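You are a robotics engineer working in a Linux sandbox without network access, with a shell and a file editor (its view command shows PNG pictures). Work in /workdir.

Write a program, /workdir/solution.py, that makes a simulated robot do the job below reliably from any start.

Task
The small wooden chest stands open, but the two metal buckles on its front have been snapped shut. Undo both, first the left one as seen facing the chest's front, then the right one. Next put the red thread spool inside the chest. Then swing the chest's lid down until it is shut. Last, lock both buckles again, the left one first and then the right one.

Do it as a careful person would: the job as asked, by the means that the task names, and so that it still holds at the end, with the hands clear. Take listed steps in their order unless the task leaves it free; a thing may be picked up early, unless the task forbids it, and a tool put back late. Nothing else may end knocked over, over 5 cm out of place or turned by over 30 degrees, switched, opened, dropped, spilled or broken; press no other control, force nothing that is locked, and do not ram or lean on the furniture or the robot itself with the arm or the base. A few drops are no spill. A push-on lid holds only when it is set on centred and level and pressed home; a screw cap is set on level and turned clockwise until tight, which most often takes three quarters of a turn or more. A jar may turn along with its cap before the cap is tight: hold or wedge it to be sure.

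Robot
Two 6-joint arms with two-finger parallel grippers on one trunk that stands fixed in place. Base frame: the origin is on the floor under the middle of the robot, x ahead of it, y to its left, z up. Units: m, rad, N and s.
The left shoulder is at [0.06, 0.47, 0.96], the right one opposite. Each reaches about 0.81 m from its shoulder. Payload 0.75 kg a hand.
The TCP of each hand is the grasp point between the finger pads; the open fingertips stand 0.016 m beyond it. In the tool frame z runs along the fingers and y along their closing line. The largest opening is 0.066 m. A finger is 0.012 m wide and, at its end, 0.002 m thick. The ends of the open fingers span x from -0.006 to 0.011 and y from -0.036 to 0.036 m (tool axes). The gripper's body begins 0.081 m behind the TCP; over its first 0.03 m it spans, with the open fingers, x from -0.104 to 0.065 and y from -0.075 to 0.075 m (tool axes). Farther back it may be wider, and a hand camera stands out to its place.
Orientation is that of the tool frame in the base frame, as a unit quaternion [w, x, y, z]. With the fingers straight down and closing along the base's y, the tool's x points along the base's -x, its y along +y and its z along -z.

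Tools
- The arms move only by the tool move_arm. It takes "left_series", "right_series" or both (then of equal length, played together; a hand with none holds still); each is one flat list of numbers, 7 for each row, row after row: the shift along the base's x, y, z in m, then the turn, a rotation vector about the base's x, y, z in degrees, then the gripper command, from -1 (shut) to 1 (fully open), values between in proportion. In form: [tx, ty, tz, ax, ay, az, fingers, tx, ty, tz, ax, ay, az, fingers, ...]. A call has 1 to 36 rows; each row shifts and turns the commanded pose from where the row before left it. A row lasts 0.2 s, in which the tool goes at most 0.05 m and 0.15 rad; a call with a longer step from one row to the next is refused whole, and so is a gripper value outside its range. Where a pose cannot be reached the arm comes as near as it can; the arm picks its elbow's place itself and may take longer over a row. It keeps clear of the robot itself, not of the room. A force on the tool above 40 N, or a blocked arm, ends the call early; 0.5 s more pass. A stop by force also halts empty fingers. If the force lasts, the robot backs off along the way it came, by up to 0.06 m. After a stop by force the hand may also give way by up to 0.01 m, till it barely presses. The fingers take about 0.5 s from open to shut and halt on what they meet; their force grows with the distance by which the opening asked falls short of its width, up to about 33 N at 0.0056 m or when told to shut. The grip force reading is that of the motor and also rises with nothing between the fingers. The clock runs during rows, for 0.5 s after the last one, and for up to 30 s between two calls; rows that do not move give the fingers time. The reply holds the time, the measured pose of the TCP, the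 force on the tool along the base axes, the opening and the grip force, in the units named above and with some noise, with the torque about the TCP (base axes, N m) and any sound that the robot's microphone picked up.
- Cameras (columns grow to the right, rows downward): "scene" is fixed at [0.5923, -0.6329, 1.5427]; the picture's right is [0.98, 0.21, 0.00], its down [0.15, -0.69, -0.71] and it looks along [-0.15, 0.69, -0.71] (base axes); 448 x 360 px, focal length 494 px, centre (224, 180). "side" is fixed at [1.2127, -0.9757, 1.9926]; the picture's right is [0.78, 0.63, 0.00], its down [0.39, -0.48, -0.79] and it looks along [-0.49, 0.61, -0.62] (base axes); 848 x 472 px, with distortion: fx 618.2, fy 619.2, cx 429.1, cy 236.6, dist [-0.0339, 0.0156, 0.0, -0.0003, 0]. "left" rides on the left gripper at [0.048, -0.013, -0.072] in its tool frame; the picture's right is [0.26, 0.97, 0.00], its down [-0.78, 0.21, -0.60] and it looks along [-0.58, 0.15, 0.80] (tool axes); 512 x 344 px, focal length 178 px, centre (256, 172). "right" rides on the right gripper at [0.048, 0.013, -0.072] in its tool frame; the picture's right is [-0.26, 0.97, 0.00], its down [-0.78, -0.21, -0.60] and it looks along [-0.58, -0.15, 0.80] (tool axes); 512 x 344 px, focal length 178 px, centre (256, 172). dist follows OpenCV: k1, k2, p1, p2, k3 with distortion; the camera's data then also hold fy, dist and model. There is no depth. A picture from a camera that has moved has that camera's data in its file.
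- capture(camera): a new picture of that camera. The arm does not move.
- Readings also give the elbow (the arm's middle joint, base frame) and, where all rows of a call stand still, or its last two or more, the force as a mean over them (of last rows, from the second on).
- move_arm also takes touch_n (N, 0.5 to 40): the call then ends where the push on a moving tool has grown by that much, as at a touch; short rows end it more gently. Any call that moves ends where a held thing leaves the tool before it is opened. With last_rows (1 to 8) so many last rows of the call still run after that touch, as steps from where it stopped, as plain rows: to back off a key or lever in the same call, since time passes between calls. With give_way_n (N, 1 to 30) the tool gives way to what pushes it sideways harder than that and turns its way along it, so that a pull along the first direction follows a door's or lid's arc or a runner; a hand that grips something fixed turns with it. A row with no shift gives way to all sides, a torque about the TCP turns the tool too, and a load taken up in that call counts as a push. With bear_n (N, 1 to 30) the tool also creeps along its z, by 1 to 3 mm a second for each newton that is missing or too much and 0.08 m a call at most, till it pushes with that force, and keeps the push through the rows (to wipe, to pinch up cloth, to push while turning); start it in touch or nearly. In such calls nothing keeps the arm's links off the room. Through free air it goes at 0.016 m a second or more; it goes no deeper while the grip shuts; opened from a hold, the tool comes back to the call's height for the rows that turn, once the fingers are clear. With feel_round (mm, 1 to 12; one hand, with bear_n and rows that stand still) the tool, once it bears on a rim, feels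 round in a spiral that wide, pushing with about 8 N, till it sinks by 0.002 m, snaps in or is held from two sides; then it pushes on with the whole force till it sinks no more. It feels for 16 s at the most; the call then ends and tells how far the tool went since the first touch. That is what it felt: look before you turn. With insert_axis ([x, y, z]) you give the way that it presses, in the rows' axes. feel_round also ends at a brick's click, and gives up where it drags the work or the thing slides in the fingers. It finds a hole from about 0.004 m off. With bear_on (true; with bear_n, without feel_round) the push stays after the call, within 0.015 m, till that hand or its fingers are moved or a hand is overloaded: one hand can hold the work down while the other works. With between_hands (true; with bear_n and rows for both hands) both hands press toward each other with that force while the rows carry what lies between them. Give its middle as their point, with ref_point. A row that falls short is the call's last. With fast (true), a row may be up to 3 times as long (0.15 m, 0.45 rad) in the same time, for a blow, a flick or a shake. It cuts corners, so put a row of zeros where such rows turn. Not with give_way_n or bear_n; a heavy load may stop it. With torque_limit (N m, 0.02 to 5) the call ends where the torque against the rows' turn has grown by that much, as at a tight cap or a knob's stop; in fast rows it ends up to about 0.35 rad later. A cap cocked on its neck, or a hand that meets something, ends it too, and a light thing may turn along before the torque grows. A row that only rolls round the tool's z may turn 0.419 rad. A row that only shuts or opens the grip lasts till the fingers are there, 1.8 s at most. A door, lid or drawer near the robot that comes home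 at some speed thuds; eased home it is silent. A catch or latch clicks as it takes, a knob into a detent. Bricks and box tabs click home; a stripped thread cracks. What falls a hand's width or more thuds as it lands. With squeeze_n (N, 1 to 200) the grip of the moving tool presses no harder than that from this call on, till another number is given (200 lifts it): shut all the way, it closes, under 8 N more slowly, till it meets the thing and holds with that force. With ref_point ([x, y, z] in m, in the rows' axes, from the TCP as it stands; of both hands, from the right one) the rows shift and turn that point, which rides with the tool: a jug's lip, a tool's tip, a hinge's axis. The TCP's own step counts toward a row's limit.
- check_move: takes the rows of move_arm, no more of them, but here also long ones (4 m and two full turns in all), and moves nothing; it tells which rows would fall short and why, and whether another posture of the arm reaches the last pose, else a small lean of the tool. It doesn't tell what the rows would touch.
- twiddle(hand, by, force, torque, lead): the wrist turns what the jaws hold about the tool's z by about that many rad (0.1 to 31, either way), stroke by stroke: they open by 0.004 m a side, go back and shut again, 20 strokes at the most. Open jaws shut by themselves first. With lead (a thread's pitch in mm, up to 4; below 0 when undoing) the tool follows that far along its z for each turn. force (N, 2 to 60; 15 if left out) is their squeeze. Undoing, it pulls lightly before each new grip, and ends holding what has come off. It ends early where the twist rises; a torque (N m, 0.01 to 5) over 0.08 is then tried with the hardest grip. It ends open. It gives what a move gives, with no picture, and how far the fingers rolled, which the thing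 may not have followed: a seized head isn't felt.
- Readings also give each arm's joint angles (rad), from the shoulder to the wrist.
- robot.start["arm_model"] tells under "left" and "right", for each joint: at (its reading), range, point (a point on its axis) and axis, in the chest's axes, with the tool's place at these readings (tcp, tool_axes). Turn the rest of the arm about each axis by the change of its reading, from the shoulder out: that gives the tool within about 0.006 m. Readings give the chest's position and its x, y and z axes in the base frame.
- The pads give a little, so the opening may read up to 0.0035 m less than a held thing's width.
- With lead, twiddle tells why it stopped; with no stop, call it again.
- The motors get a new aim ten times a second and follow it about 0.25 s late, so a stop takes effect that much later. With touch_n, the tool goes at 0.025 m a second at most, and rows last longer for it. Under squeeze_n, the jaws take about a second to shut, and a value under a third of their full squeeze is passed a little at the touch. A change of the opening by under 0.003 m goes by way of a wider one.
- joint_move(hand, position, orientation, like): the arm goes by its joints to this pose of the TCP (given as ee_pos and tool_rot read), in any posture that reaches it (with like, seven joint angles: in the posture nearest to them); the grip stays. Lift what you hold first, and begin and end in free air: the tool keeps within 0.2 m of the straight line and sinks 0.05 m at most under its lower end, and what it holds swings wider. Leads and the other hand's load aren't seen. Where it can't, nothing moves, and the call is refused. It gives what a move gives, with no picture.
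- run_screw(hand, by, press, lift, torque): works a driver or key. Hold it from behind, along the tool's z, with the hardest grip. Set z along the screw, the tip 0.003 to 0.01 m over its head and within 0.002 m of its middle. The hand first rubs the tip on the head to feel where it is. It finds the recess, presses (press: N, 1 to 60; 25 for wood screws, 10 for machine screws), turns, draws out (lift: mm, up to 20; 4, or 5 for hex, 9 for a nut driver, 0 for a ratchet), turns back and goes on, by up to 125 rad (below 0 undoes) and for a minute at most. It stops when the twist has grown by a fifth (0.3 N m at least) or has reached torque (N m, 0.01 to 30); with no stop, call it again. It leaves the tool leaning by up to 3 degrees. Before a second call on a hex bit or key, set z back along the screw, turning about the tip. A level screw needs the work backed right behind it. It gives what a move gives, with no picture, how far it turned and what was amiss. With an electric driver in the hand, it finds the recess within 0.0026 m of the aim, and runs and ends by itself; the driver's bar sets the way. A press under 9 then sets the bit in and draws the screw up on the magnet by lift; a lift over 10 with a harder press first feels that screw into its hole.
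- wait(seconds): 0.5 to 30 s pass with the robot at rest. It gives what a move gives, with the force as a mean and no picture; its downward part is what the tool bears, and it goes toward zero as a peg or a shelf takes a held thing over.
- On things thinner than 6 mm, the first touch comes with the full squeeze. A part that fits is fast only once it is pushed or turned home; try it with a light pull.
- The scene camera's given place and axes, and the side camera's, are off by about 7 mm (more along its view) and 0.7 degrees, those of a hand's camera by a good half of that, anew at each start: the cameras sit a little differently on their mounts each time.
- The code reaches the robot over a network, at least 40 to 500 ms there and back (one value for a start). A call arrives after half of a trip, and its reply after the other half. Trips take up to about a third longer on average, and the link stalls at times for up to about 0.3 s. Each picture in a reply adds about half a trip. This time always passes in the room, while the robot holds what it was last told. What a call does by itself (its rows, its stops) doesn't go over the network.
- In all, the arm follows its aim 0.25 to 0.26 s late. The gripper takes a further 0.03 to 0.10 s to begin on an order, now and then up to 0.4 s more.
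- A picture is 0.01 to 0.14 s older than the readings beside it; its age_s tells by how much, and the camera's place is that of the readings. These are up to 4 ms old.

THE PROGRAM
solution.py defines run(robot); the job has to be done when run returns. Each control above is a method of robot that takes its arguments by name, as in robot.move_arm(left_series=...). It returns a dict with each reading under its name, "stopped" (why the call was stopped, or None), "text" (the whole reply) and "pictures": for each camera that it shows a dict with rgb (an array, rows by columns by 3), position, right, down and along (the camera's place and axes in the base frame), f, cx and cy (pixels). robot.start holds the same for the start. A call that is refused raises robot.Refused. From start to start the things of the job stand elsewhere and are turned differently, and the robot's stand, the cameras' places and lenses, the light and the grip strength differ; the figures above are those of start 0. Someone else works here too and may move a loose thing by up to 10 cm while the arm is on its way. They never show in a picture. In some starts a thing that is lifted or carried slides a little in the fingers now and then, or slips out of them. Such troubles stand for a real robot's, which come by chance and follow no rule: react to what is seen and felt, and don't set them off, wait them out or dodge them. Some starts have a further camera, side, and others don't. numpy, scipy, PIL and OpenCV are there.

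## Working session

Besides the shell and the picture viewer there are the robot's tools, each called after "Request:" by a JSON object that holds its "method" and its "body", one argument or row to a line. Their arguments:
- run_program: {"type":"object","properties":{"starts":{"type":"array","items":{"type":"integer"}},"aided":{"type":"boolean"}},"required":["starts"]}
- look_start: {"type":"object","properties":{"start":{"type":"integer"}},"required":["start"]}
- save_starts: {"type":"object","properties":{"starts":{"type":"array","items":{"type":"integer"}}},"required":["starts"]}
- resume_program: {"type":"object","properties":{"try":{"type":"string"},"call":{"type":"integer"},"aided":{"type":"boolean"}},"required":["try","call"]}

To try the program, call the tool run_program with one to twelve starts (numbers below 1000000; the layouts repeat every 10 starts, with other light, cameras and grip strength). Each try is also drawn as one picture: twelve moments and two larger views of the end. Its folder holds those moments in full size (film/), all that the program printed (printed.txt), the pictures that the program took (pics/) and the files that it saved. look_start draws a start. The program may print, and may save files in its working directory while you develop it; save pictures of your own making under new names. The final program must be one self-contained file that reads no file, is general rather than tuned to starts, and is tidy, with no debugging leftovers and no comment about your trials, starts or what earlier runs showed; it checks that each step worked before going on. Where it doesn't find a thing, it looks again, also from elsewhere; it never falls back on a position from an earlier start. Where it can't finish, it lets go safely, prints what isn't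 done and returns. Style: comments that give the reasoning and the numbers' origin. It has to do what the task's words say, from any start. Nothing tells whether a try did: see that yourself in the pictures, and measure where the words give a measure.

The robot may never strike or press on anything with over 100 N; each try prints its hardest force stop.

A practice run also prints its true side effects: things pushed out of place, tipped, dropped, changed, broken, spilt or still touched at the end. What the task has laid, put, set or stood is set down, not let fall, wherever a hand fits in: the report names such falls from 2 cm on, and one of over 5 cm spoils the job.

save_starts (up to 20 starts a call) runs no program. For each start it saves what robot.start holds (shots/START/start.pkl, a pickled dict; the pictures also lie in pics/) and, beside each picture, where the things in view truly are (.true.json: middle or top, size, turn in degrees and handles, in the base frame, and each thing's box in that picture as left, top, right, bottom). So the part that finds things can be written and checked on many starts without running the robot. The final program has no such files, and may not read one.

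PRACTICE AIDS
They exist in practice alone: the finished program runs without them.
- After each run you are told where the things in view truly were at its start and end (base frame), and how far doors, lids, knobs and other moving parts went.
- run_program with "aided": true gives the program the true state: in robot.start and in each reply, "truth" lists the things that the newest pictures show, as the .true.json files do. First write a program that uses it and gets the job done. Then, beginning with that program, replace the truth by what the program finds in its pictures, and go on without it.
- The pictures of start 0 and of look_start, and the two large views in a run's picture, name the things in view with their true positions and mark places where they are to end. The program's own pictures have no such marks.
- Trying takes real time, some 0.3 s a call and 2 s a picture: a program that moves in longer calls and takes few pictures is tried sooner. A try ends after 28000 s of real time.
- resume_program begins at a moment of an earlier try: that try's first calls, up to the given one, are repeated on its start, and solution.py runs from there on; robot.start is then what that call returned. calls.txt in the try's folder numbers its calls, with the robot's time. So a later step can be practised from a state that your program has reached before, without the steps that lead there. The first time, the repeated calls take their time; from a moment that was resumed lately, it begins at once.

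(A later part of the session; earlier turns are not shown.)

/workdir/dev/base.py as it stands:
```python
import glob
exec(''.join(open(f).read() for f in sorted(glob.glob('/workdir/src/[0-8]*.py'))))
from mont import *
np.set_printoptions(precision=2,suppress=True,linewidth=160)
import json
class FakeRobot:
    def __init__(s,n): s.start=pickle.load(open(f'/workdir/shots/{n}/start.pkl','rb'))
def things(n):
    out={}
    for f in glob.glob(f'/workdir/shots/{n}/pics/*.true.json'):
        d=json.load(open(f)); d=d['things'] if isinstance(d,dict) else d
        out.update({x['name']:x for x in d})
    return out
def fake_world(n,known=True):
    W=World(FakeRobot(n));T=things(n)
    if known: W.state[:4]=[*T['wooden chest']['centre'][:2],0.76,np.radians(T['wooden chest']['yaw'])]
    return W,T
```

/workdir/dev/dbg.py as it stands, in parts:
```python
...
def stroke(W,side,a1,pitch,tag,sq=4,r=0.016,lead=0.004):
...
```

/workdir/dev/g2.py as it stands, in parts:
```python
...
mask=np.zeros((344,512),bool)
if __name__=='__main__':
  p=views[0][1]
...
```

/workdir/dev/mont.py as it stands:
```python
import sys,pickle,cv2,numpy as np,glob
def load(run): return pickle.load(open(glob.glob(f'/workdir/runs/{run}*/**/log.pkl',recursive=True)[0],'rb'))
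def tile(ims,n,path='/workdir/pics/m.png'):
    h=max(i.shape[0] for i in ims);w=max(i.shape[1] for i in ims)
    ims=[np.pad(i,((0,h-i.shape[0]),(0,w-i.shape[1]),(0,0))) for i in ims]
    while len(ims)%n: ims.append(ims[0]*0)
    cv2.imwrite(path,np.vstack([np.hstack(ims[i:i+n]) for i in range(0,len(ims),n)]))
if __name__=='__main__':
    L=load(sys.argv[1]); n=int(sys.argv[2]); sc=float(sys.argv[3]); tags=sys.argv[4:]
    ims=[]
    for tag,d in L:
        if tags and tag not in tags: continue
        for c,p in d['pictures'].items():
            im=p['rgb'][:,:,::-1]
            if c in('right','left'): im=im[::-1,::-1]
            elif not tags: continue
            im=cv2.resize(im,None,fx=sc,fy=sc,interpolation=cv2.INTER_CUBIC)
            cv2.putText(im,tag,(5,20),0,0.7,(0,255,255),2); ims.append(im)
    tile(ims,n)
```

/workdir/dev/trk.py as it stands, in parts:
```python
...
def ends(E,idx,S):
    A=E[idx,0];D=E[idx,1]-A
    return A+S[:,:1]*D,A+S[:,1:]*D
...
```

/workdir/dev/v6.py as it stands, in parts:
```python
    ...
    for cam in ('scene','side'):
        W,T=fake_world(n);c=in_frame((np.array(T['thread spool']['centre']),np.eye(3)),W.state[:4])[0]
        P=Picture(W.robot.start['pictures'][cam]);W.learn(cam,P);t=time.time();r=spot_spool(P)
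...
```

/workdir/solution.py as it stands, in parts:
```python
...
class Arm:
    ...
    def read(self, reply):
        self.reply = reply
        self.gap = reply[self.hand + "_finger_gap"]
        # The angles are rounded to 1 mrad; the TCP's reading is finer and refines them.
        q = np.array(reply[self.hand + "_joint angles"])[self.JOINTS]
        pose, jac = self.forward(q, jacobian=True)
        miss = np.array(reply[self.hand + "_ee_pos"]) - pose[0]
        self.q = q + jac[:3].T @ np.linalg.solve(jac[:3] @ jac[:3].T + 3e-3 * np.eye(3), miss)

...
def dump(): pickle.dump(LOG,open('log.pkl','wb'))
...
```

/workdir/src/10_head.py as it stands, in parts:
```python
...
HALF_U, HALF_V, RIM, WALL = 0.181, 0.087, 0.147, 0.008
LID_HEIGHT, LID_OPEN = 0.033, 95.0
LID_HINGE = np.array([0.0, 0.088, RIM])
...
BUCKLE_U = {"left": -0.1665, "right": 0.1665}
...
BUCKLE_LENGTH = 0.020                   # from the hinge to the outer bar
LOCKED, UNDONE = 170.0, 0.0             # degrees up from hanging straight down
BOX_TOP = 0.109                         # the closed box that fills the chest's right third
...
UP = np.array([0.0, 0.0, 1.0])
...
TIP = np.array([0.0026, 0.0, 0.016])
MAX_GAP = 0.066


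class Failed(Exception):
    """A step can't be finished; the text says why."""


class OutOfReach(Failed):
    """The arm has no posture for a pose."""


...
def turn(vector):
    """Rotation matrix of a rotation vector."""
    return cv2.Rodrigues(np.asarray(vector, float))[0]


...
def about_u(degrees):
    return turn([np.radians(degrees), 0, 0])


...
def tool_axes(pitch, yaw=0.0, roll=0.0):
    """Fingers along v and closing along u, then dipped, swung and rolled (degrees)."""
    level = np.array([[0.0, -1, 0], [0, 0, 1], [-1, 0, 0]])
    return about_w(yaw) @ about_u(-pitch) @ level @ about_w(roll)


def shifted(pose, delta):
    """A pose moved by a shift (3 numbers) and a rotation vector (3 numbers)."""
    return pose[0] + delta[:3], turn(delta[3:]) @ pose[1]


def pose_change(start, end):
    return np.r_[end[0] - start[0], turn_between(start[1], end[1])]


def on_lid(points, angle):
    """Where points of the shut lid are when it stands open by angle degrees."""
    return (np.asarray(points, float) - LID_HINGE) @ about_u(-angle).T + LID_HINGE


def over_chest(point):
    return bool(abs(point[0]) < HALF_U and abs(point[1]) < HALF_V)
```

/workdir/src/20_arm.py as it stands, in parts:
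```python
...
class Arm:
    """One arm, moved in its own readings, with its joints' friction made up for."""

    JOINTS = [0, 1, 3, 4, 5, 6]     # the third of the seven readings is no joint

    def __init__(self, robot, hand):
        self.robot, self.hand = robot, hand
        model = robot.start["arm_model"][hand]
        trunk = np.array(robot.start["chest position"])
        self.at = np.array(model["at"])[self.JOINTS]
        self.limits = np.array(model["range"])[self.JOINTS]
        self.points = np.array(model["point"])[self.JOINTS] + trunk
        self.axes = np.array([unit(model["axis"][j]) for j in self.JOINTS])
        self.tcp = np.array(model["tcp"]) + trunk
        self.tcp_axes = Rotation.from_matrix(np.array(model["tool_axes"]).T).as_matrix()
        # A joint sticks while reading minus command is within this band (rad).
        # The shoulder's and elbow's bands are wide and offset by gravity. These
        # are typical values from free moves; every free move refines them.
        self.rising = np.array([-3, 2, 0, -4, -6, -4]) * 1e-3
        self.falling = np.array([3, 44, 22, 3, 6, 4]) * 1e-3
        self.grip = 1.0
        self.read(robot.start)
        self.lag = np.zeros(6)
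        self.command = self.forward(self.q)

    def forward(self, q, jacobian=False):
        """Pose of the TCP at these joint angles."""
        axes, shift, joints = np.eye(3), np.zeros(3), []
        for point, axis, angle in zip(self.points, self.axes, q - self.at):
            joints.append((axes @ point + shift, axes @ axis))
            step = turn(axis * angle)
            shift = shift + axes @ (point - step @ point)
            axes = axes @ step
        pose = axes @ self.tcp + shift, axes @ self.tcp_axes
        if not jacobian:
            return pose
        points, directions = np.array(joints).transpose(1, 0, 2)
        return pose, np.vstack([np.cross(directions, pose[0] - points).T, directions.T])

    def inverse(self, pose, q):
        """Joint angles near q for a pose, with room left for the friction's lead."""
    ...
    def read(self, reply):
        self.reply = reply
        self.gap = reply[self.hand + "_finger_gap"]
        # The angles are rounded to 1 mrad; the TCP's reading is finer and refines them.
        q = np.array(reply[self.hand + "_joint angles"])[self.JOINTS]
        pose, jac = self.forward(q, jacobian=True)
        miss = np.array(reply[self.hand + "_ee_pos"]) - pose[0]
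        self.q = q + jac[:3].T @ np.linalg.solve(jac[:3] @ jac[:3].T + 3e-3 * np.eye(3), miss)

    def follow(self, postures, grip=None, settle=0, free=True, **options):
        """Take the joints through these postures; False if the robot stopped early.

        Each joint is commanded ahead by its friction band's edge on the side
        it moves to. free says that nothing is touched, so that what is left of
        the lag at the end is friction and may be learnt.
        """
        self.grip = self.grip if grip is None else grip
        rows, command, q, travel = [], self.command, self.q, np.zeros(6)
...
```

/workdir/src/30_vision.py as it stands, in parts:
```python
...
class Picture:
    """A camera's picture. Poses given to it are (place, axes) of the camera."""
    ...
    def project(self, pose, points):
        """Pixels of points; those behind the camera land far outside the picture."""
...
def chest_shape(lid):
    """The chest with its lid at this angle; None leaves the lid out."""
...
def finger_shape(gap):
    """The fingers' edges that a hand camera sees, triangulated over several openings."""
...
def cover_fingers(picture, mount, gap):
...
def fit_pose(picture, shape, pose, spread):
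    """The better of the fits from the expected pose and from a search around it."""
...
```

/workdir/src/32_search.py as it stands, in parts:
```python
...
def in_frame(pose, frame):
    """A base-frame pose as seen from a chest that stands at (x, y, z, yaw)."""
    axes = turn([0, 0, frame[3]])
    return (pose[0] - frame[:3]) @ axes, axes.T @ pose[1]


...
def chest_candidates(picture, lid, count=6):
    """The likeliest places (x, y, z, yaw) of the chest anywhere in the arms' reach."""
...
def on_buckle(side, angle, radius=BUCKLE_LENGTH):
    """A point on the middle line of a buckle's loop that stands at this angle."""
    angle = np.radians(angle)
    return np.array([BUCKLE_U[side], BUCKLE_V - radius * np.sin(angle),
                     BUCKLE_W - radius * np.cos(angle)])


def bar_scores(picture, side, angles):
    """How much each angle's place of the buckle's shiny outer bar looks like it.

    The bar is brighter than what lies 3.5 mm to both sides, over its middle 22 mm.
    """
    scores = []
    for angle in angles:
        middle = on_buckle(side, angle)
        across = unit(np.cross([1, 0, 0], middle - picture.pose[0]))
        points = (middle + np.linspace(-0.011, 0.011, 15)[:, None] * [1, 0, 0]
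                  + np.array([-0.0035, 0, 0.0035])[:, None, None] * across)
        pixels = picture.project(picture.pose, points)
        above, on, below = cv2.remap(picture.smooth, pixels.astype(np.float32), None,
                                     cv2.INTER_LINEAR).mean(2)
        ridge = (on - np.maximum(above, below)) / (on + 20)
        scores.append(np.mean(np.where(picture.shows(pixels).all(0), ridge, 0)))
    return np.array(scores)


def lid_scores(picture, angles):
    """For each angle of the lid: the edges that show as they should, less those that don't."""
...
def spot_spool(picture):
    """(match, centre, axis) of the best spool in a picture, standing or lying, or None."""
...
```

```bash
cd /workdir; cp -r src /workdir/dev/src_old; python3 - <<'E'
s=open('src/10_head.py').read()
s=s.replace('''class OutOfReach(Failed):
    """The arm has no posture for a pose."""
''','''class OutOfReach(Failed):
    """The arm has no posture for a pose."""
''')
open('src/10_head.py','w').write(s)

s=open('src/20_arm.py').read()
s=s[:s.index('    def follow(')]
s=s.replace('''"""One arm, moved in its own readings, with its joints' friction made up for."""

    JOINTS = [0, 1, 3, 4, 5, 6]     # the third of the seven readings is no joint
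''','''"""One arm in its own readings: its kinematics, and its joints' friction."""

    JOINTS = [0, 1, 3, 4, 5, 6]     # the third of the seven readings is no joint
    # A joint sticks while reading minus command is within a band (rad). The
    # shoulder's and elbow's bands are wide and offset by gravity. These are
    # typical edges, for a rising and a falling angle, measured in free moves.
    BAND = np.array([[-3, 2, 0, -4, -6, -4], [3, 44, 22, 3, 6, 4]]) * 1e-3
''')
a=s.index("        # A joint sticks while reading minus command is within this band");b=s.index("    def forward(")
s=s[:a]+'''        self.band, self.grip = self.BAND, 1.0
        self.read(robot.start)
        self.halt()

'''+s[b:]
s=s.replace("        self.robot, self.hand = robot, hand\n","        self.hand = hand\n").replace("        self.reply = reply\n","")
s+='''    def halt(self):
        """After a stop, the robot commands the pose that it measures."""
        self.command, self.lag = self.forward(self.q), np.zeros(6)

    def commands(self, postures):
        """Poses to command so that the joints pass these postures in spite of friction."""
        self.goal, self.travel, commands = self.q, np.zeros(6), []
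        for posture in postures:
            step, self.goal = posture - self.goal, posture
            self.travel = np.where(step * self.travel >= 0, self.travel + step, step)
            self.lag = np.select([self.travel > 0.0015, self.travel < -0.0015], self.band, self.lag)
            commands.append(self.forward(posture - self.lag))
        return commands

    def learn_friction(self):
        """What a move through free air fell short by is friction, so the band is refined."""
        miss = np.where(np.abs(self.travel) > 0.002, np.clip(self.q - self.goal, -0.015, 0.015), 0)
        band = self.band + miss * np.where([self.travel > 0, self.travel < 0], 0.5, 0.15)
        self.band = np.clip(band, self.BAND - 0.025, self.BAND + 0.025)


class Body:
    """The robot's controls, with both arms kept up to date by every reply."""

    def __init__(self, robot):
        self.robot = robot
        self.arms = {hand: Arm(robot, hand) for hand in ("left", "right")}

    def call(self, control, **arguments):
        try:
            reply = getattr(self.robot, control)(**arguments)
        except self.robot.Refused as refusal:
            raise Failed(f"{control} was refused: {refusal}") from refusal
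        for arm in self.arms.values():
            arm.read(reply)
        return reply

    def play(self, rows, **options):
        """Play a list of rows for each hand that moves; False if the robot stopped early."""
        for first in range(0, max(map(len, rows.values())), 36):
            series = {hand + "_series": np.ravel(own[first:first + 36]).tolist()
                      for hand, own in rows.items()}
            if self.call("move_arm", **series, **options)["stopped"]:
                for hand in rows:
                    self.arms[hand].halt()
                return False
        return True

    def follow(self, postures, **options):
        """Take each hand that moves through its list of postures, all in step."""
        arms = [self.arms[hand] for hand in postures]
        rows = {hand: [] for hand in postures}
        for targets in zip(*[arm.commands(postures[arm.hand]) for arm in arms]):
            changes = np.array([pose_change(arm.command, t) for arm, t in zip(arms, targets)])
            # A row may go 0.05 m and 0.15 rad.
            sizes = np.linalg.norm(changes.reshape(-1, 2, 3), axis=2) / [0.049, 0.148]
            count = int(sizes.max()) + 1
            for arm, step, target in zip(arms, changes / count, targets):
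                rows[arm.hand] += [[*step[:3], *np.degrees(step[3:]), arm.grip]] * count
                arm.command = target
        return self.play(rows, **options)

    def aim_fingers(self, hand, gap):
        """Let the fingers go to this opening during the next move."""
        self.arms[hand].grip = 2 * gap / MAX_GAP - 1

    def grip(self, hand, gap, **options):
        """Take the fingers to this opening now, and return the one that they reach."""
        self.aim_fingers(hand, gap)
        self.play({hand: [[0, 0, 0, 0, 0, 0, self.arms[hand].grip]] * 2}, **options)
        return self.arms[hand].gap

    def jump(self, hand, q):
        """Go to a posture through free air; this also makes the command known exactly."""
        arm = self.arms[hand]
        position, axes = arm.forward(q)
        reply = self.call("joint_move", hand=hand, position=position.tolist(),
                          orientation=np.roll(Rotation.from_matrix(axes).as_quat(), 1).tolist(),
                          like=np.insert(q, 2, 0).tolist())
        if reply["stopped"]:
            arm.halt()
            raise Failed(reply["stopped"])
        arm.command, arm.lag = (position, axes), arm.q - q


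'''
open('src/20_arm.py','w').write(s)
E
cat > src/40_world.py <<'E'
# ---------------------------------------------------------------- where things are

class World(Body):
    """Kalman filter for the chest's pose and for the errors of arms and cameras."""

    CHEST = slice(0, 4)     # x, y, z and yaw in the base frame
    PART = {"right": slice(4, 10), "left": slice(10, 16),       # true minus read joint angles
            "scene": slice(16, 22), "side": slice(22, 28)}      # true minus given camera pose
    # Right fits find 0.65 to 0.9 of the edges; wrong ones mostly under 0.55.
    GOOD_FIT, SURE_FIT = 0.6, 0.73

    def __init__(self, robot):
        super().__init__(robot)
        self.fixed_cameras = [name for name in ("scene", "side") if name in robot.start["pictures"]]
        self.lid = LID_OPEN
        self.carries_spool = False
        self.state = np.zeros(28)
        # The task's figures: tools are 2 to 6 degrees off, fixed cameras 7 mm and 0.7 degrees.
        joints, camera = [0.015, 0.02, 0.02, 0.03, 0.04, 0.03], [0.008] * 3 + [0.01] * 3
        self.spread = np.diag([0, 0, 0.008, 0] + joints * 2 + camera * 2) ** 2
        self.mounts, self.finger_pictures, self.last_look = {}, {}, {}
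        for hand, arm in self.arms.items():
            picture = Picture(robot.start["pictures"][hand])
            position, axes = arm.forward(arm.q)
            self.mounts[hand] = axes.T @ (picture.given[0] - position), axes.T @ picture.given[1]
            self.finger_pictures[hand] = [picture]
            self.last_look[hand] = arm.q
        self.given_mounts = dict(self.mounts)

    def tool(self, hand, state=None):
        """True pose of a hand's TCP in the chest frame."""
        state = self.state if state is None else state
        arm = self.arms[hand]
        return in_frame(arm.forward(arm.q + state[self.PART[hand]]), state[self.CHEST])

    def tip(self, hand):
        """True place of a hand's fingertips, and the tool's axes, in the chest frame."""
        position, axes = self.tool(hand)
        return position + axes @ TIP, axes

    def camera(self, name, picture, state=None):
        """True pose of a camera in the chest frame."""
        state = self.state if state is None else state
        if name not in self.arms:
            return in_frame(shifted(picture.given, state[self.PART[name]]), state[self.CHEST])
        position, axes = self.tool(name, state)
        return position + axes @ self.mounts[name][0], axes @ self.mounts[name][1]

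    def calibrate(self, hand):
        """Find where the camera sits on its hand, from how it sees the open fingers.

        In the mean of several pictures the fingers stay sharp and the rest fades.
        """
        pictures = self.finger_pictures[hand]
        mean = pictures[0]
        mean.smooth = np.mean([cv2.GaussianBlur(p.rgb.astype(np.float32), (0, 0), 0.6)
                               for p in pictures], axis=0)
        given = self.given_mounts[hand]
        delta, _, found = fit_pose(mean, finger_shape(MAX_GAP), given, np.eye(6) * 0.004 ** 2)
        if found > 0.55:
            self.mounts[hand] = shifted(given, delta)

    def capture(self, name):
        picture = Picture(self.call("capture", camera=name)["pictures"][name])
        if name in self.arms:
            arm, part = self.arms[name], self.PART[name]
            if arm.gap > MAX_GAP - 0.001 and len(self.finger_pictures[name]) < 6:
                self.finger_pictures[name].append(picture)
                self.calibrate(name)
            cover_fingers(picture, self.mounts[name], arm.gap)
            # Play and sag make the joints' errors drift by some mrad as the arm moves.
            drift = 0.0015 + 0.012 * np.minimum(np.abs(arm.q - self.last_look[name]), 0.6)
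            self.spread[part, part] += np.diag(drift ** 2)
            self.last_look[name] = arm.q
        picture.pose = self.camera(name, picture)
        return picture

    def doubt(self, distance):
        """The covariance that allows for the chest having been pushed about this far."""
        return self.spread + np.diag(np.r_[distance, distance, 0, 4 * distance, np.zeros(24)]) ** 2

    def fit(self, name, picture, state, spread):
        """Fit the chest in a picture: the share of edges found, the new state and covariance."""
        pose = self.camera(name, picture, state)
        jac = np.zeros((6, len(state)))
        for i in np.r_[self.CHEST, self.PART[name]]:
            nudged = state + 1e-5 * np.eye(len(state))[i]
            jac[:, i] = pose_change(pose, self.camera(name, picture, nudged)) / 1e-5
        before = jac @ spread @ jac.T + np.diag([2e-4] * 3 + [1e-3] * 3) ** 2
        delta, after, found = fit_pose(picture, chest_shape(self.lid), pose, before)
        gain = spread @ jac.T @ np.linalg.inv(before)
        return found, state + gain @ delta, spread - gain @ (before - after) @ gain.T

    def accept(self, name, picture, fit):
        picture.fits = fit[0] > self.GOOD_FIT
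        if picture.fits:
            self.state, self.spread = fit[1:]
        picture.pose = self.camera(name, picture)
        return picture

    def look(self, name):
        """Take a picture and learn from it, if the chest fits in it."""
        picture = self.capture(name)
        fit = self.fit(name, picture, self.state, self.spread)
        if fit[0] < self.SURE_FIT:
            pushed = self.fit(name, picture, self.state, self.doubt(0.012))
            fit = pushed if pushed[0] > fit[0] + 0.05 else fit
        return self.accept(name, picture, fit)

    def locate(self, hand):
        """A look that has to succeed, as the next move depends on it."""
        picture = self.look(hand)
        if not picture.fits:
            raise Failed(f"the {hand} hand's camera doesn't show the chest where it was")
        return picture

    def search(self, name):
        """Look for the chest anywhere in a fixed camera's picture; True if it is found."""
        picture = self.capture(name)
        lid = 0.0 if self.lid is None else self.lid
        fits = [self.fit(name, picture, np.r_[frame, self.state[4:]], self.doubt(0.015))
                for frame in chest_candidates(picture, lid)]
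        return self.accept(name, picture, max(fits, key=lambda fit: fit[0])).fits

    def posture(self, hand, tip, axes, near=None):
        """The joint readings at which the fingertips are at tip, in the chest frame."""
        arm, error = self.arms[hand], self.state[self.PART[hand]]
        near = arm.q if near is None else near
        frame = turn([0, 0, self.state[3]])
        pose = self.state[:3] + frame @ (tip - axes @ TIP), frame @ axes
        return arm.inverse(pose, near + error) - error

    def postures(self, hand, poses):
        """Postures for a row of (tip, axes) poses, each close to the one before."""
        postures = [self.arms[hand].q]
        for pose in poses:
            postures.append(self.posture(hand, *pose, near=postures[-1]))
        return postures[1:]

    def miss(self, hand, tip):
        return np.linalg.norm(self.tip(hand)[0] - tip)

    def sweep(self, hand, *waypoints, step=0.025, **options):
        """Go straight through (tip, axes) waypoints, in touch or not; False after a stop."""
        start, poses = self.tip(hand), []
        for tip, axes in waypoints:
            change = pose_change(start, (np.array(tip), axes))
            count = int(max(np.linalg.norm(change[:3]) / step, np.linalg.norm(change[3:]) / 0.1)) + 1
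            poses += [shifted(start, change * (i + 1) / count) for i in range(count)]
            start = poses[-1]
        return self.follow({hand: self.postures(hand, poses)}, **options)

    def move(self, hand, *waypoints, **options):
        """Go through free air, where friction alone leaves the hand 15 mm off at the most."""
        if not self.sweep(hand, *waypoints, **options) or self.miss(hand, waypoints[-1][0]) > 0.025:
            raise Failed(f"the {hand} hand was held up on its way")
        self.arms[hand].learn_friction()

    def reach(self, hand, pose, tolerance=0.0013, **options):
        """Move through free air to a pose, and make up for what the joints fall short."""
        for _ in range(4):
            self.move(hand, pose, **options)
            if self.miss(hand, pose[0]) < tolerance:
                break


E
cat > src/50_buckles.py <<'E'
# ---------------------------------------------------------------- the buckles

# The camera hangs under the fingers and the housing stands over them. Dipped by
# 48 degrees, the one clears the table and the other the rim; the shut lid is
# higher than the rim and asks for 44.
OPEN_PITCH, SHUT_PITCH = 48, 44


def buckle_angle(world, side, axes):
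    """A buckle's angle, from two heights: from one, two angles can look alike."""
    angles, scores = np.arange(-2.0, 175), 0
    world.aim_fingers("right", MAX_GAP)
    for height in (0.13, 0.075):
        world.move("right", ((BUCKLE_U[side], -0.138, height), axes), squeeze_n=FULL_SQUEEZE)
        scores = scores + bar_scores(world.locate("right"), side, angles)
    if scores.max() < 0.3:      # the bar scores about 0.5 in each picture, leather under 0.1
        raise Failed(f"the {side} buckle can't be made out")
    return angles[scores.argmax()]


def arc(start, end):
    """Angles from start to end, in steps of about 12 degrees (4 mm at the bar)."""
    return np.linspace(start, end, int(abs(end - start) / 12) + 2)[1:]


def line_up(world, pose, gap):
    """Stop 15 mm in front of a pose for a last look, then close in on it."""
    world.aim_fingers("right", 0.05)
    world.move("right", (pose[0] + [0, -0.015, 0.005], pose[1]))
    world.locate("right")
    if gap < 0.05:
        world.grip("right", gap)
    world.reach("right", pose, step=0.004)
    if world.miss("right", pose[0]) > 0.005:
        raise Failed("the right hand doesn't get to the buckle")


def pull_loop(world, side, start, end, axes):
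    """Pinch a loop by its two side wires and swing it; that works where it lies flat."""
    # The wires are held 16 mm from the hinge, just inside the fingertips' upper corner.
    first = on_buckle(side, start, 0.016) + axes @ [0.0015, 0, 0.003] + [0, 0.001, 0]
    line_up(world, (first, axes), 0.05)
    # A harder grip doesn't let the wires turn in the pads, and shoves the light chest.
    if abs(world.grip("right", 0, squeeze_n=4) - LOOP_WIDTH) < 0.005:
        offset = first - on_buckle(side, start)
        world.sweep("right", *[(on_buckle(side, a) + offset, axes) for a in arc(start, end)])
    world.grip("right", 0.05)


def push_loop(world, side, start, end, axes):
    """Push a loop that stands out by its bar, with the fingertips 13 mm apart."""
    # Down it goes under the fingers' ends; up on their upper edges, 5 mm from the ends.
    offset = axes @ ([0, 0, -0.002] if end < start else [0.0084, 0, 0.005])
    start += 20 * np.sign(start - end)
    line_up(world, (on_buckle(side, start) + offset, axes), 0.013)
    world.sweep("right", *[(on_buckle(side, a) + offset, axes) for a in arc(start, end)])


def swing_buckle(world, side, goal):
    """Bring a buckle to LOCKED or UNDONE, looking at it after each stroke."""
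    axes = tool_axes(OPEN_PITCH if goal == UNDONE else SHUT_PITCH)
    world.move("right", ((BUCKLE_U[side], -0.17, 0.17), axes))
    for _ in range(7):
        angle = buckle_angle(world, side, axes)
        if abs(angle - goal) <= (10 if goal == UNDONE else 5):
            world.move("right", ((BUCKLE_U[side], -0.17, 0.17), axes))
            return
        if goal == UNDONE and angle > 135:
            pull_loop(world, side, angle, 100, axes)
        elif goal == LOCKED and angle < 95:
            pull_loop(world, side, angle, 118, axes)
        else:
            push_loop(world, side, angle, 6 if goal == UNDONE else 172, axes)
        world.spread = world.doubt(0.001)
        world.sweep("right", (world.tip("right")[0] + [0, -0.02, 0.005], axes))
    raise Failed(f"the {side} buckle doesn't go all the way")


E
cat > src/60_spool.py <<'E'
# ---------------------------------------------------------------- the spool

# The spool stays upright if the hand keeps its dip. At 53 degrees the housing clears
# the front wall at the pick, and the camera clears the rim at the box, each by 20 mm.
SPOOL_PITCH = 53
SPOOL_PLACE = np.array([0.085, -0.01, BOX_TOP])
CARRY_HEIGHT = RIM + 0.025      # of the spool's foot


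def overview(u):
    """A pose from which the right hand's camera sees the table in front of the chest."""
    return np.array([u, -0.19, 0.23]), tool_axes(62)


def find_spool(world):
    """Centre and axis of the spool, from the first of several views that shows it."""
    for u in (0, -0.13, 0.13):
        world.move("right", overview(u))
        for name in ["right"] + world.fixed_cameras:
            seen = spot_spool(world.look(name))
            if seen:
                return seen[1:]
    raise Failed("the spool isn't to be seen")


def spool_grip(centre, axis):
    """The hand's pose for the spool: its upper part, 8 mm in from the fingers' ends."""
    yaw = 0.0
    if not axis[2]:     # lying: take it across or end to end, whichever needs less turn
        yaw = (np.degrees(np.arctan2(axis[1], axis[0])) + 45) % 90 - 45
    axes = tool_axes(SPOOL_PITCH, yaw)
    return centre + UP * (0.008 if axis[2] else 0.003) + axes[:, 2] * 0.008, axes


def pick_spool(world, centre, axis):
    """Close in on the spool, looking again until it is where it was last seen, and grip it."""
    world.aim_fingers("right", MAX_GAP)
    for _ in range(5):
        tip, axes = spool_grip(centre, axis)
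        world.move("right", (tip - 0.055 * axes[:, 2], axes), squeeze_n=FULL_SQUEEZE)
        seen = spot_spool(world.look("right"))
        if not seen:
            raise Failed("the spool isn't where it was seen")
        moved = np.linalg.norm(seen[1] - centre)
        centre, axis = seen[1:]
        if moved < 0.012:
            break
    tip, axes = spool_grip(centre, axis)
    world.reach("right", (tip, axes), tolerance=0.003, step=0.012)
    if not 0.02 < world.grip("right", 0) < 0.048:
        raise Failed("the fingers missed the spool")
    world.carries_spool = True
    return centre * [1, 1, 0] - world.tip("right")[0]


def set_spool_down(world, foot):
    """Carry the spool, whose foot is this far from the fingertips, onto the box."""
    tip, axes = world.tip("right")
    high = CARRY_HEIGHT - foot[2]
    place = SPOOL_PLACE - foot
    world.capture("right")
    world.move("right", (np.r_[tip[:2], high], axes))
    world.capture("right")
    world.move("right", (np.r_[place[:2], high], axes))
    world.look("right")
    world.reach("right", (place + 0.012 * UP, axes), tolerance=0.003, step=0.012)
    world.capture("right")
    world.sweep("right", (place - 0.001 * UP, axes), step=0.004)
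    world.capture("right")
    world.grip("right", 0.06)
    world.carries_spool = False
    world.move("right", (place - 0.03 * axes[:, 2] + 0.03 * UP, axes), step=0.012)
    world.capture("right")


def stow_spool(world):
    for _ in range(4):
        centre, axis = find_spool(world)
        if over_chest(centre):
            return
        set_spool_down(world, pick_spool(world, centre, axis))
    raise Failed("the spool doesn't stay in the chest")


E
cat > src/70_lid.py <<'E'
# ---------------------------------------------------------------- the lid

# Two stiff straps hang from the lid's front corners. Left to themselves they land on
# the side walls and prop the lid at 32 degrees, or on the buckles' pads at 16. So
# the left hand tips the lid only to 44. From there the right hand lowers it by the
# right strap, while the left hand holds the left strap away from the front.
STRAP_PIVOT = np.array([0.0, -0.0908, 0.146])       # on the shut lid
STRAP_SKEW = 0.19       # the right strap's hinge is askew: it swings this much along u
HANDOVER = 44.0
SHUT = 3.0


def lid_angle(world, low=0.0, high=100.0):
    """The lid's angle. One view alone can take the lid's top edge for its lower one."""
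    world.move("right", ((0.10, -0.22, 0.22), tool_axes(42)))
    world.lid = None
    angles = np.arange(low, high + 0.5)
    scores = sum(lid_scores(world.look(name), angles) for name in ("right", "scene"))
    world.lid = angles[scores.argmax()]
    return world.lid


def around_lid(angle, depth):
    """The left hand's pose around the lid's left end, 65 mm from the hinge, below the strap."""
    tip = (-HALF_U + depth, LID_HINGE[1] - 0.065, RIM + LID_HEIGHT / 2)
    return on_lid(tip, angle), about_u(-angle) @ tool_axes(0, -90, -90)


def tip_lid(world):
    """Swing the lid from wide open to about HANDOVER, loosely between the left fingers."""
    start = world.lid
    world.jump("left", world.posture("left", np.array([-0.30, 0, 0.30]), tool_axes(60, -90)))
    world.locate("left")
    axes = around_lid(start, 0)[1]
    world.jump("left", world.posture("left", np.array([-0.26, 0.04, 0.24]), axes, near=ELBOW_BENT))
    world.move("left", around_lid(start, -0.027))
    world.look("left")
    world.reach("left", around_lid(start, 0.014), tolerance=0.004, step=0.01)
    world.grip("left", 0.040)
    world.lid = None
    # In the loose grip the lid ends 8 degrees ahead of the hand.
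    if not world.sweep("left", *[around_lid(a, 0.014) for a in np.linspace(start, HANDOVER + 8, 9)]):
        raise Failed("the lid doesn't swing")


def on_right_strap(lid, swing, length, pitch, depth=0.010):
    """The right hand's pose on its strap, which is swung outwards by swing degrees."""
    bend = np.radians(lid - swing)
    along = np.array([STRAP_SKEW * np.sin(bend), np.sin(bend), -np.cos(bend)])
    axes = tool_axes(pitch)
    point = on_lid(STRAP_PIVOT + [BUCKLE_U["right"], 0, 0] + length * along, lid)
    return point + depth * axes[:, 2], axes


def behind_left_strap(lid, ahead=0.028, below=0.045, u=-0.166):
    """The left fingertips' pose behind their strap, but never close to the front wall."""
    _, v, w = on_lid(STRAP_PIVOT, lid)
    return np.array([u, max(v - ahead, -0.106), max(w - below, 0.125)]), tool_axes(28, -90)


def take_right_strap(world, lid):
    """Pinch the right strap by its edges, and swing it out; returns where it is held."""
    length, hanging = 0.06, -5
    world.aim_fingers("right", 0.05)
    world.move("right", on_right_strap(lid, hanging, length, 30, depth=-0.04), squeeze_n=FULL_SQUEEZE)
    world.look("right")
    world.reach("right", on_right_strap(lid, hanging, length, 30), tolerance=0.003, step=0.01)
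    if not 0.02 < world.grip("right", 0, squeeze_n=8) < 0.031:
        raise Failed("the fingers missed the right strap")
    poses = [on_right_strap(lid, hanging + (35 - hanging) * t, length, 30 + 12 * t)
             for t in np.linspace(0, 1, 7)[1:]]
    if not world.sweep("right", *poses):
        raise Failed("the right strap doesn't swing out")
    return length


def lower_lid(world, lid, length):
    """Ease the lid shut by its right strap, with the left one held out till it passes its pad."""
    world.grip("left", 0.05)
    tip, axes = world.tip("left")
    world.move("left", (tip - [0.04, 0, 0], axes))
    world.aim_fingers("left", 0)
    world.move("left", behind_left_strap(lid, -0.03, 0.07, u=-0.21))
    world.capture("left")
    world.move("left", behind_left_strap(lid, -0.03, 0.07), step=0.012)
    world.capture("left")
    world.sweep("left", behind_left_strap(lid), step=0.012)
    world.capture("left")
    world.lid = None
    for start, end in ((lid, 28), (28, 14), (14, 7)):
        angles = np.linspace(start, end, int((start - end) / 2) + 2)[1:]
        right = [on_right_strap(a, min(35, 20 + a / 2), length, 42) for a in angles]
        left = [behind_left_strap(a) for a in angles]
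        went = world.follow({"right": world.postures("right", right),
                             "left": world.postures("left", left)})
        world.capture("left")
        if not went or world.miss("right", right[-1][0]) > 0.015:
            raise Failed("the lid is caught on its way down")
    world.sweep("left", behind_left_strap(7, u=-0.215), step=0.012)
    world.sweep("right", on_right_strap(-1, 20, length, 42), step=0.004)
    world.capture("scene")
    world.grip("right", 0.05)


def shut_lid(world):
    tip_lid(world)
    lid = lid_angle(world, HANDOVER - 12, HANDOVER + 10)
    lower_lid(world, lid, take_right_strap(world, lid))
    withdraw(world, "right")
    withdraw(world, "left")
    go_home(world, "left")
    if lid_angle(world) > SHUT:
        raise Failed("the lid stands ajar")
    world.lid = 0.0


E
cat > src/80_job.py <<'E'
# ---------------------------------------------------------------- the job

def go_home(world, hand):
    """Rest a hand high up in front of its own shoulder, fingers down."""
    arm = world.arms[hand]
    position = np.array([0.28, 0.45 if hand == "left" else -0.45, 1.17])
    world.jump(hand, arm.inverse((position, np.diag([-1.0, 1, -1])), HOME_POSTURE))


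def withdraw(world, hand):
    """Draw a hand back along its fingers, then up, so that it is in free air."""
    tip, axes = world.tip(hand)
    back = tip - 0.04 * axes[:, 2]
    world.aim_fingers(hand, MAX_GAP)
    world.sweep(hand, (back, axes), (np.r_[back[:2], max(back[2], 0.22)], axes))


def find_chest(world):
    """Find the chest in a fixed camera's picture, and check that with the right hand's."""
    for name in world.fixed_cameras * 2:
        if world.search(name):
            world.jump("right", world.posture("right", *overview(-0.05)))
            if world.look("right").fits:
                return
        go_home(world, "right")     # it may have been in the way
    raise Failed("the chest isn't to be seen")


def run(robot):
    world = World(robot)
    go_home(world, "left")
    find_chest(world)
    swing_buckle(world, "left", UNDONE)
    swing_buckle(world, "right", UNDONE)
    stow_spool(world)
    shut_lid(world)
    swing_buckle(world, "left", LOCKED)
    swing_buckle(world, "right", LOCKED)
    withdraw(world, "right")
E
python3 - <<'E'
s=open('/workdir/src/10_head.py').read()
s=s.replace("MAX_GAP = 0.066\n","""MAX_GAP = 0.066
FULL_SQUEEZE = 200      # lifts the limit on the grip

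# Postures to start the search for joint angles from.
HOME_POSTURE = np.array([0.0, -0.34, 1.58, 0.0, 1.9, 0.0])
ELBOW_BENT = np.array([0.4, 0.3, 2.2, -0.4, -1.0, 0.3])     # wrist tipped up, for a level hand
""").replace("LOCKED, UNDONE =","LOOP_WIDTH = 0.0365                     # the opening with a loop's side wires pinched\nLOCKED, UNDONE =")
open('/workdir/src/10_head.py','w').write(s)
s=open('/workdir/src/32_search.py').read()
s=s.replace("        middle = on_buckle(side, angle)\n","        middle = on_buckle(side, angle) + 0.0012 * UP      # it shines on its upper side\n")
open('/workdir/src/32_search.py','w').write(s)
E
cd dev; python3 - <<'E'
from base import *
y=np.array([0,0,1.]);z=np.array([1.,0,0]);print(np.c_[np.cross(y,z),y,z]);print(tool_axes(0,-90,-90).round(2));print(tool_axes(0,-90,90).round(2))
E
```

```text
[[0. 0. 1.]
 [1. 0. 0.]
 [0. 1. 0.]]
[[ 0. -0.  1.]
 [-1.  0.  0.]
 [-0. -1.  0.]]
[[-0. -0.  1.]
 [ 1.  0.  0.]
 [-0.  1.  0.]]
```

```bash
cd /workdir; sed -i 's/tool_axes(0, -90, -90)/tool_axes(0, -90, 90)/' src/70_lid.py
cp dev/dbg.py dev/dbg_old.py
cat > dev/dbg.py <<'E'


# ---- development aids
import pickle, sys, traceback
np.set_printoptions(precision=1,suppress=True,linewidth=200)
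LOG=[]
def _truth(rep):
    t=rep.get('truth') or []
    if isinstance(t,dict): t=t['things']
    return {x['name']:x for x in t}
_call=Body.call
def call(self,control,**a):
    try: r=_call(self,control,**a)
    except Failed as e:
        print('   !!',control,e); raise
    self.last=r; self.ncall=getattr(self,'ncall',0)+1
    odd=[l for l in r['text'].split('\n') if l.strip() and not any(l.startswith(p) for p in ('time_s','left_','right_','chest ','truth'))]
    if control!='capture' and (r['stopped'] or any(len(o)>25 for o in odd)): print('   !',self.ncall,control,sys._getframe(1).f_code.co_name,'t',r['time_s'],str(odd)[:300])
    return r
Body.call=call
def _where():
    f=sys._getframe(2);names=[]
    while f and f.f_code.co_name not in('run','_run'):
        if f.f_code.co_name not in('look','locate','capture','accept'): names.append(f.f_code.co_name)
        f=f.f_back
    return names[0] if names else ''
_capture=World.capture
def capture(self,name):
    p=_capture(self,name);T=_truth(self.last)
    ang=' '.join(''.join(w[0] for w in k.replace('chest ','').split()).upper()+'=%.0f'%v['now'] for k,v in sorted(T.items()) if 'buckle' in k or k=='chest lid' or 'strap' in k)
    d=dict(pictures=self.last['pictures'],truth=T,pose=p.pose,covered=p.covered,found=0,state=self.state.copy(),mounts=dict(self.mounts),q={h:a.q for h,a in self.arms.items()},gap={h:a.gap for h,a in self.arms.items()},lid=self.lid,tip={h:self.tip(h) for h in self.arms},where=_where())
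    LOG.append((str(len(LOG)),d))
    s='%d c%d t%.0f %s %s'%(len(LOG)-1,self.ncall,self.last['time_s'],d['where'],name)
    if name in self.arms: s+=' tip %s gap %.1f'%(self.tip(name)[0]*1000,self.arms[name].gap*1000)
    if 'wooden chest' in T:
        c=T['wooden chest'];s+=' | '+ang+' C(%.3f %.3f %.0f)'%(*c['centre'][:2],c['yaw'])
        if 'thread spool' in T and 'spool' in d['where']: s+=' S%s tilt %s'%(in_frame((np.array(T['thread spool']['centre']),np.eye(3)),np.r_[c['centre'][:2],.76,np.radians(c['yaw'])])[0]*1000,T['thread spool'].get('tilt'))
    print(s);return p
World.capture=capture
_accept=World.accept
def accept(self,name,p,fit):
    before=self.tip(name)[0] if name in self.arms else p.pose[0]
    _accept(self,name,p,fit);d=LOG[-1][1];d.update(pose=p.pose,found=fit[0],state=self.state.copy(),tip={h:self.tip(h) for h in self.arms})
    print('      fit %.2f'%fit[0],((self.tip(name)[0] if name in self.arms else p.pose[0])-before)*1000);return p
World.accept=accept
def _trace(n):
    f=globals()[n]
    def g(*a,**k):
        r=f(*a,**k);print('  =',n,[x for x in a if isinstance(x,(str,float,int))],r if not isinstance(r,tuple) else [np.round(np.array(x)*1000) for x in r]);return r
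    globals()[n]=g
for _n in ('buckle_angle','lid_angle','spot_spool','pull_loop','push_loop','pick_spool'): _trace(_n)
_grip=Body.grip
def grip(self,hand,gap,**o):
    r=_grip(self,hand,gap,**o)
    if gap==0: print('      pinch at',self.tip(hand)[0]*1000,'gap %.1f'%(r*1000))
    return r
Body.grip=grip
_run=run
def run(robot):
    try: _run(robot)
    except Exception: traceback.print_exc(file=sys.stdout)
    finally: pickle.dump(LOG,open('log.pkl','wb'))
E
cat > dev/mk.sh <<'E'
#!/bin/bash
# mk.sh [dbg]: build solution.py, with the logging layer if asked
cd /workdir; cat src/[0-8]*.py ${1:+dev/dbg.py} ${2:+dev/$2} > solution.py; python3 -m py_compile solution.py && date
E
cat > dev/dry.py <<'E'
# kinematic dry run of the whole job over all layouts, with vision replaced by the truth
from base import *
import traceback,sys
class Sim:
    class Refused(Exception): pass
    def __init__(s,n):
        s.start=FakeRobot(n).start;s.arms={h:Arm(s,h) for h in('left','right')};s.cmd={h:a.forward(a.q) for h,a in s.arms.items()};s.block=0;s.rec=[];s.t=0
    def reply(s):
        r=dict(stopped=None,pictures=s.start['pictures'])
        for h,a in s.arms.items():
            r[h+'_finger_gap']=a.gap;r[h+'_joint angles']=np.insert(a.q,2,0);r[h+'_ee_pos']=a.forward(a.q)[0]
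        return r
    def note(s,h):
        f=sys._getframe();names=[]
        while f: names.append(f.f_code.co_name);f=f.f_back
        s.rec.append((h,[n for n in names if n in('swing_buckle','stow_spool','tip_lid','take_right_strap','lower_lid')][:1],s.arms[h].q.copy()))
    def move_arm(s,**k):
        for h,a in s.arms.items():
            if h+'_series' not in k: continue
            rows=np.array(k[h+'_series']).reshape(-1,7);assert len(rows)<=36;s.t+=0.2*len(rows)+0.5
            for r in rows:
                assert abs(r[6])<=1
                s.cmd[h]=shifted(s.cmd[h],np.r_[r[:3],np.radians(r[3:6])]);a.q=a.inverse(s.cmd[h],a.q);s.note(h)
            a.gap=(r[6]+1)/2*MAX_GAP
            if a.gap==0 and h=='right':
                f=sys._getframe();names=[]
                while f: names.append(f.f_code.co_name);f=f.f_back
                a.gap=0.0365 if 'pull_loop' in names else 0.026
        return s.reply()
    def joint_move(s,hand,position,orientation,like):
        a=s.arms[hand];a.q=np.array(like)[Arm.JOINTS];s.cmd[hand]=a.forward(a.q);s.note(hand);return s.reply()
    def capture(s,camera): return s.reply()
Arm.BAND=Arm.BAND*0
class P: fits=True
World.look=World.capture=lambda s,n:P
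def search(s,n): s.state[:4]=FR;return True
World.search=search
def buckle_angle(world,side,axes):
    for height in (0.13, 0.075): world.move("right", ((BUCKLE_U[side], -0.138, height), axes))
    return ANG.pop(0)
def spot_spool(p): return (1,SP.pop(0),UP)
def lid_angle(world,low=0,high=100):
    world.move("right", ((0.10, -0.22, 0.22), tool_axes(42)));world.lid=LA.pop(0);return world.lid
if __name__=='__main__':
  for n in (0,1,2,3,4,5,6,7,8,9):
    T=things(n);FR=np.r_[T['wooden chest']['centre'][:2],0.76,np.radians(T['wooden chest']['yaw'])]
    c=in_frame((np.array(T['thread spool']['centre']),np.eye(3)),FR)[0];SP=[c,c,SPOOL_PLACE,SPOOL_PLACE];ANG=[170,110,2]*2+[2,115,170]*2;LA=[44,0]
    R=Sim(n)
    try: run(R)
    except Exception: print(n,traceback.format_exc()[-600:])
    out={}
    for h,w,q in R.rec: out.setdefault((h[0],*w),[]).append(q)
    print(n,'%.0fs'%R.t,' | '.join('%s elbow>%.2f wrist %.2f lim %.2f'%(':'.join(k),np.min(v,0)[2],np.abs(v).min(0)[4],min((np.array(v)-R.arms['left'].limits[:,0]).min(),(R.arms['left'].limits[:,1]-np.array(v)).min())) for k,v in out.items() if len(k)>1))
E
cd dev; export OMP_NUM_THREADS=1; python3 -u dry.py
```

```text
0 Traceback (most recent call last):
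  File "/workdir/dev/dry.py", line 49, in <module>
    try: run(R)
         ~~~^^^
  File "<string>", line 1109, in run
  File "<string>", line 862, in swing_buckle
  File "<string>", line 813, in buckle_angle
  File "<string>", line 544, in bar_scores
AttributeError: type object 'P' has no attribute 'pose'

0 3s r:swing_buckle elbow>1.76 wrist 0.33 lim 0.87
1 Traceback (most recent call last):
  File "/workdir/dev/dry.py", line 49, in <module>
    try: run(R)
         ~~~^^^
  File "<string>", line 1109, in run
  File "<string>", line 862, in swing_buckle
  File "<string>", line 813, in buckle_angle
  File "<string>", line 544, in bar_scores
AttributeError: type object 'P' has no attribute 'pose'

1 3s r:swing_buckle elbow>1.53 wrist 0.39 lim 0.73
2 Traceback (most recent call last):
  File "/workdir/dev/dry.py", line 49, in <module>
    try: run(R)
         ~~~^^^
  File "<string>", line 1109, in run
  File "<string>", line 862, in swing_buckle
  File "<string>", line 813, in buckle_angle
  File "<string>", line 544, in bar_scores
AttributeError: type object 'P' has no attribute 'pose'

2 3s r:swing_buckle elbow>1.53 wrist 0.40 lim 0.73
3 Traceback (most recent call last):
  File "/workdir/dev/dry.py", line 49, in <module>
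    try: run(R)
         ~~~^^^
  File "<string>", line 1109, in run
  File "<string>", line 862, in swing_buckle
  File "<string>", line 813, in buckle_angle
  File "<string>", line 544, in bar_scores
AttributeError: type object 'P' has no attribute 'pose'

3 3s r:swing_buckle elbow>1.40 wrist 0.54 lim 0.63
4 Traceback (most recent call last):
  File "/workdir/dev/dry.py", line 49, in <module>
    try: run(R)
         ~~~^^^
  File "<string>", line 1109, in run
  File "<string>", line 862, in swing_buckle
  File "<string>", line 813, in buckle_angle
  File "<string>", line 544, in bar_scores
AttributeError: type object 'P' has no attribute 'pose'

4 3s r:swing_buckle elbow>1.54 wrist 0.39 lim 0.73
5 Traceback (most recent call last):
  File "/workdir/dev/dry.py", line 49, in <module>
    try: run(R)
         ~~~^^^
  File "<string>", line 1109, in run
  File "<string>", line 862, in swing_buckle
  File "<string>", line 813, in buckle_angle
  File "<string>", line 544, in bar_scores
AttributeError: type object 'P' has no attribute 'pose'

5 3s r:swing_buckle elbow>1.76 wrist 0.33 lim 0.87
6 Traceback (most recent call last):
  File "/workdir/dev/dry.py", line 49, in <module>
    try: run(R)
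         ~~~^^^
  File "<string>", line 1109, in run
  File "<string>", line 862, in swing_buckle
  File "<string>", line 813, in buckle_angle
  File "<string>", line 544, in bar_scores
AttributeError: type object 'P' has no attribute 'pose'

6 3s r:swing_buckle elbow>1.76 wrist 0.33 lim 0.87
7 Traceback (most recent call last):
  File "/workdir/dev/dry.py", line 49, in <module>
    try: run(R)
         ~~~^^^
  File "<string>", line 1109, in run
  File "<string>", line 862, in swing_buckle
  File "<string>", line 813, in buckle_angle
  File "<string>", line 544, in bar_scores
AttributeError: type object 'P' has no attribute 'pose'

7 3s r:swing_buckle elbow>1.76 wrist 0.33 lim 0.87
8 Traceback (most recent call last):
  File "/workdir/dev/dry.py", line 49, in <module>
    try: run(R)
         ~~~^^^
  File "<string>", line 1109, in run
  File "<string>", line 862, in swing_buckle
  File "<string>", line 813, in buckle_angle
  File "<string>", line 544, in bar_scores
AttributeError: type object 'P' has no attribute 'pose'

8 3s r:swing_buckle elbow>1.63 wrist 0.51 lim 0.76
9 Traceback (most recent call last):
  File "/workdir/dev/dry.py", line 49, in <module>
    try: run(R)
         ~~~^^^
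  File "<string>", line 1109, in run
  File "<string>", line 862, in swing_buckle
  File "<string>", line 813, in buckle_angle
  File "<string>", line 544, in bar_scores
AttributeError: type object 'P' has no attribute 'pose'

9 3s r:swing_buckle elbow>1.76 wrist 0.33 lim 0.87
```

```bash
cd /workdir/dev; sed -i 's/^if __name__==.__main__.:/import base\nfor _f in (buckle_angle,spot_spool,lid_angle): setattr(base,_f.__name__,_f)\nif __name__=="__main__":/; s/format_exc()\[-600:\]/format_exc()[-300:]/' dry.py; export OMP_NUM_THREADS=1; python3 -u dry.py
```

```text
0 155s r:swing_buckle elbow>1.49 wrist 0.17 lim 0.51 | r:stow_spool elbow>0.82 wrist 0.12 lim 0.42 | l:tip_lid elbow>1.81 wrist 0.97 lim 0.59 | r:take_right_strap elbow>1.28 wrist 0.46 lim 0.61 | l:lower_lid elbow>1.97 wrist 0.14 lim 0.77 | r:lower_lid elbow>1.32 wrist 0.37 lim 0.61
1  "<string>", line 940, in set_spool_down
  File "<string>", line 787, in move
  File "<string>", line 783, in sweep
  File "<string>", line 769, in postures
  File "<string>", line 763, in posture
  File "<string>", line 146, in inverse
base.OutOfReach: the right arm can't reach [ 0.63 -0.07  0.97]

1 55s r:swing_buckle elbow>1.21 wrist 0.27 lim 0.38 | r:stow_spool elbow>1.40 wrist 0.26 lim 0.52
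2  "<string>", line 940, in set_spool_down
  File "<string>", line 787, in move
  File "<string>", line 783, in sweep
  File "<string>", line 769, in postures
  File "<string>", line 763, in posture
  File "<string>", line 146, in inverse
base.OutOfReach: the right arm can't reach [ 0.63 -0.06  0.97]

2 55s r:swing_buckle elbow>1.22 wrist 0.28 lim 0.38 | r:stow_spool elbow>1.34 wrist 0.27 lim 0.49
3 ile "<string>", line 940, in set_spool_down
  File "<string>", line 787, in move
  File "<string>", line 783, in sweep
  File "<string>", line 769, in postures
  File "<string>", line 763, in posture
  File "<string>", line 146, in inverse
base.OutOfReach: the right arm can't reach [0.58 0.01 0.97]

3 55s r:swing_buckle elbow>1.19 wrist 0.28 lim 0.37 | r:stow_spool elbow>1.45 wrist 0.20 lim 0.60
4  "<string>", line 940, in set_spool_down
  File "<string>", line 787, in move
  File "<string>", line 783, in sweep
  File "<string>", line 769, in postures
  File "<string>", line 763, in posture
  File "<string>", line 146, in inverse
base.OutOfReach: the right arm can't reach [ 0.63 -0.06  0.97]

4 56s r:swing_buckle elbow>1.21 wrist 0.27 lim 0.38 | r:stow_spool elbow>1.39 wrist 0.23 lim 0.51
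5 156s r:swing_buckle elbow>1.49 wrist 0.17 lim 0.51 | r:stow_spool elbow>0.82 wrist 0.17 lim 0.42 | l:tip_lid elbow>1.81 wrist 0.96 lim 0.59 | r:take_right_strap elbow>1.28 wrist 0.46 lim 0.61 | l:lower_lid elbow>1.97 wrist 0.14 lim 0.78 | r:lower_lid elbow>1.32 wrist 0.37 lim 0.61
6 154s r:swing_buckle elbow>1.49 wrist 0.17 lim 0.51 | r:stow_spool elbow>0.82 wrist 0.21 lim 0.42 | l:tip_lid elbow>1.81 wrist 0.97 lim 0.59 | r:take_right_strap elbow>1.28 wrist 0.46 lim 0.61 | l:lower_lid elbow>1.97 wrist 0.14 lim 0.77 | r:lower_lid elbow>1.32 wrist 0.37 lim 0.61
7 155s r:swing_buckle elbow>1.49 wrist 0.17 lim 0.51 | r:stow_spool elbow>0.82 wrist 0.29 lim 0.41 | l:tip_lid elbow>1.81 wrist 0.97 lim 0.59 | r:take_right_strap elbow>1.28 wrist 0.46 lim 0.61 | l:lower_lid elbow>1.97 wrist 0.14 lim 0.77 | r:lower_lid elbow>1.32 wrist 0.37 lim 0.61
8 154s r:swing_buckle elbow>1.46 wrist 0.18 lim 0.50 | r:stow_spool elbow>0.95 wrist 0.18 lim 0.48 | l:tip_lid elbow>2.09 wrist 1.04 lim 0.26 | r:take_right_strap elbow>1.47 wrist 0.25 lim 0.72 | l:lower_lid elbow>2.33 wrist 0.22 lim 0.43 | r:lower_lid elbow>1.51 wrist 0.19 lim 0.70
9 155s r:swing_buckle elbow>1.49 wrist 0.17 lim 0.51 | r:stow_spool elbow>0.81 wrist 0.10 lim 0.41 | l:tip_lid elbow>1.81 wrist 0.97 lim 0.59 | r:take_right_strap elbow>1.28 wrist 0.45 lim 0.61 | l:lower_lid elbow>1.97 wrist 0.14 lim 0.77 | r:lower_lid elbow>1.32 wrist 0.36 lim 0.61
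```

```bash
cd /workdir/dev; cat > v8.py <<'E'
from base import *
ims=[]
for n,cam in ((2,'scene'),(8,'scene'),(5,'scene'),(10,'scene'),(1,'scene'),(0,'side')):
    W,T=fake_world(n);P=Picture(W.robot.start['pictures'][cam]);a=W.arms['right'];p,R=a.forward(a.q)
    px=P.project(P.given,p+R@[0,0,-0.08]);d=np.linalg.norm(P.given[0]-p);half=P.focal[0]*0.16/d;S=560;k=2*half/S
    M=np.array([[k,0,px[0]-half],[0,k,px[1]-half]])
    im=cv2.warpAffine(P.rgb[:,:,::-1].copy(),M,(S,S),flags=cv2.INTER_CUBIC|cv2.WARP_INVERSE_MAP);im=(255*(im/255.)**0.5).astype(np.uint8)
    f=lambda X:((P.project(P.given,p+np.array(X)@R.T)-(px-half))/k).astype(np.int32)
    cv2.polylines(im,[f([(-.104,-.075,-.081),(.065,-.075,-.081),(.065,.075,-.081),(-.104,.075,-.081)])],True,(0,0,255),1)
    cv2.circle(im,tuple(f([.048,.013,-.072]).tolist()),4,(0,255,0),-1);cv2.circle(im,tuple(f([0,0,0]).tolist()),4,(255,0,0),-1)
    ims.append(im)
tile(ims,3)
E
python3 v8.py
```

```text
(no output)
```

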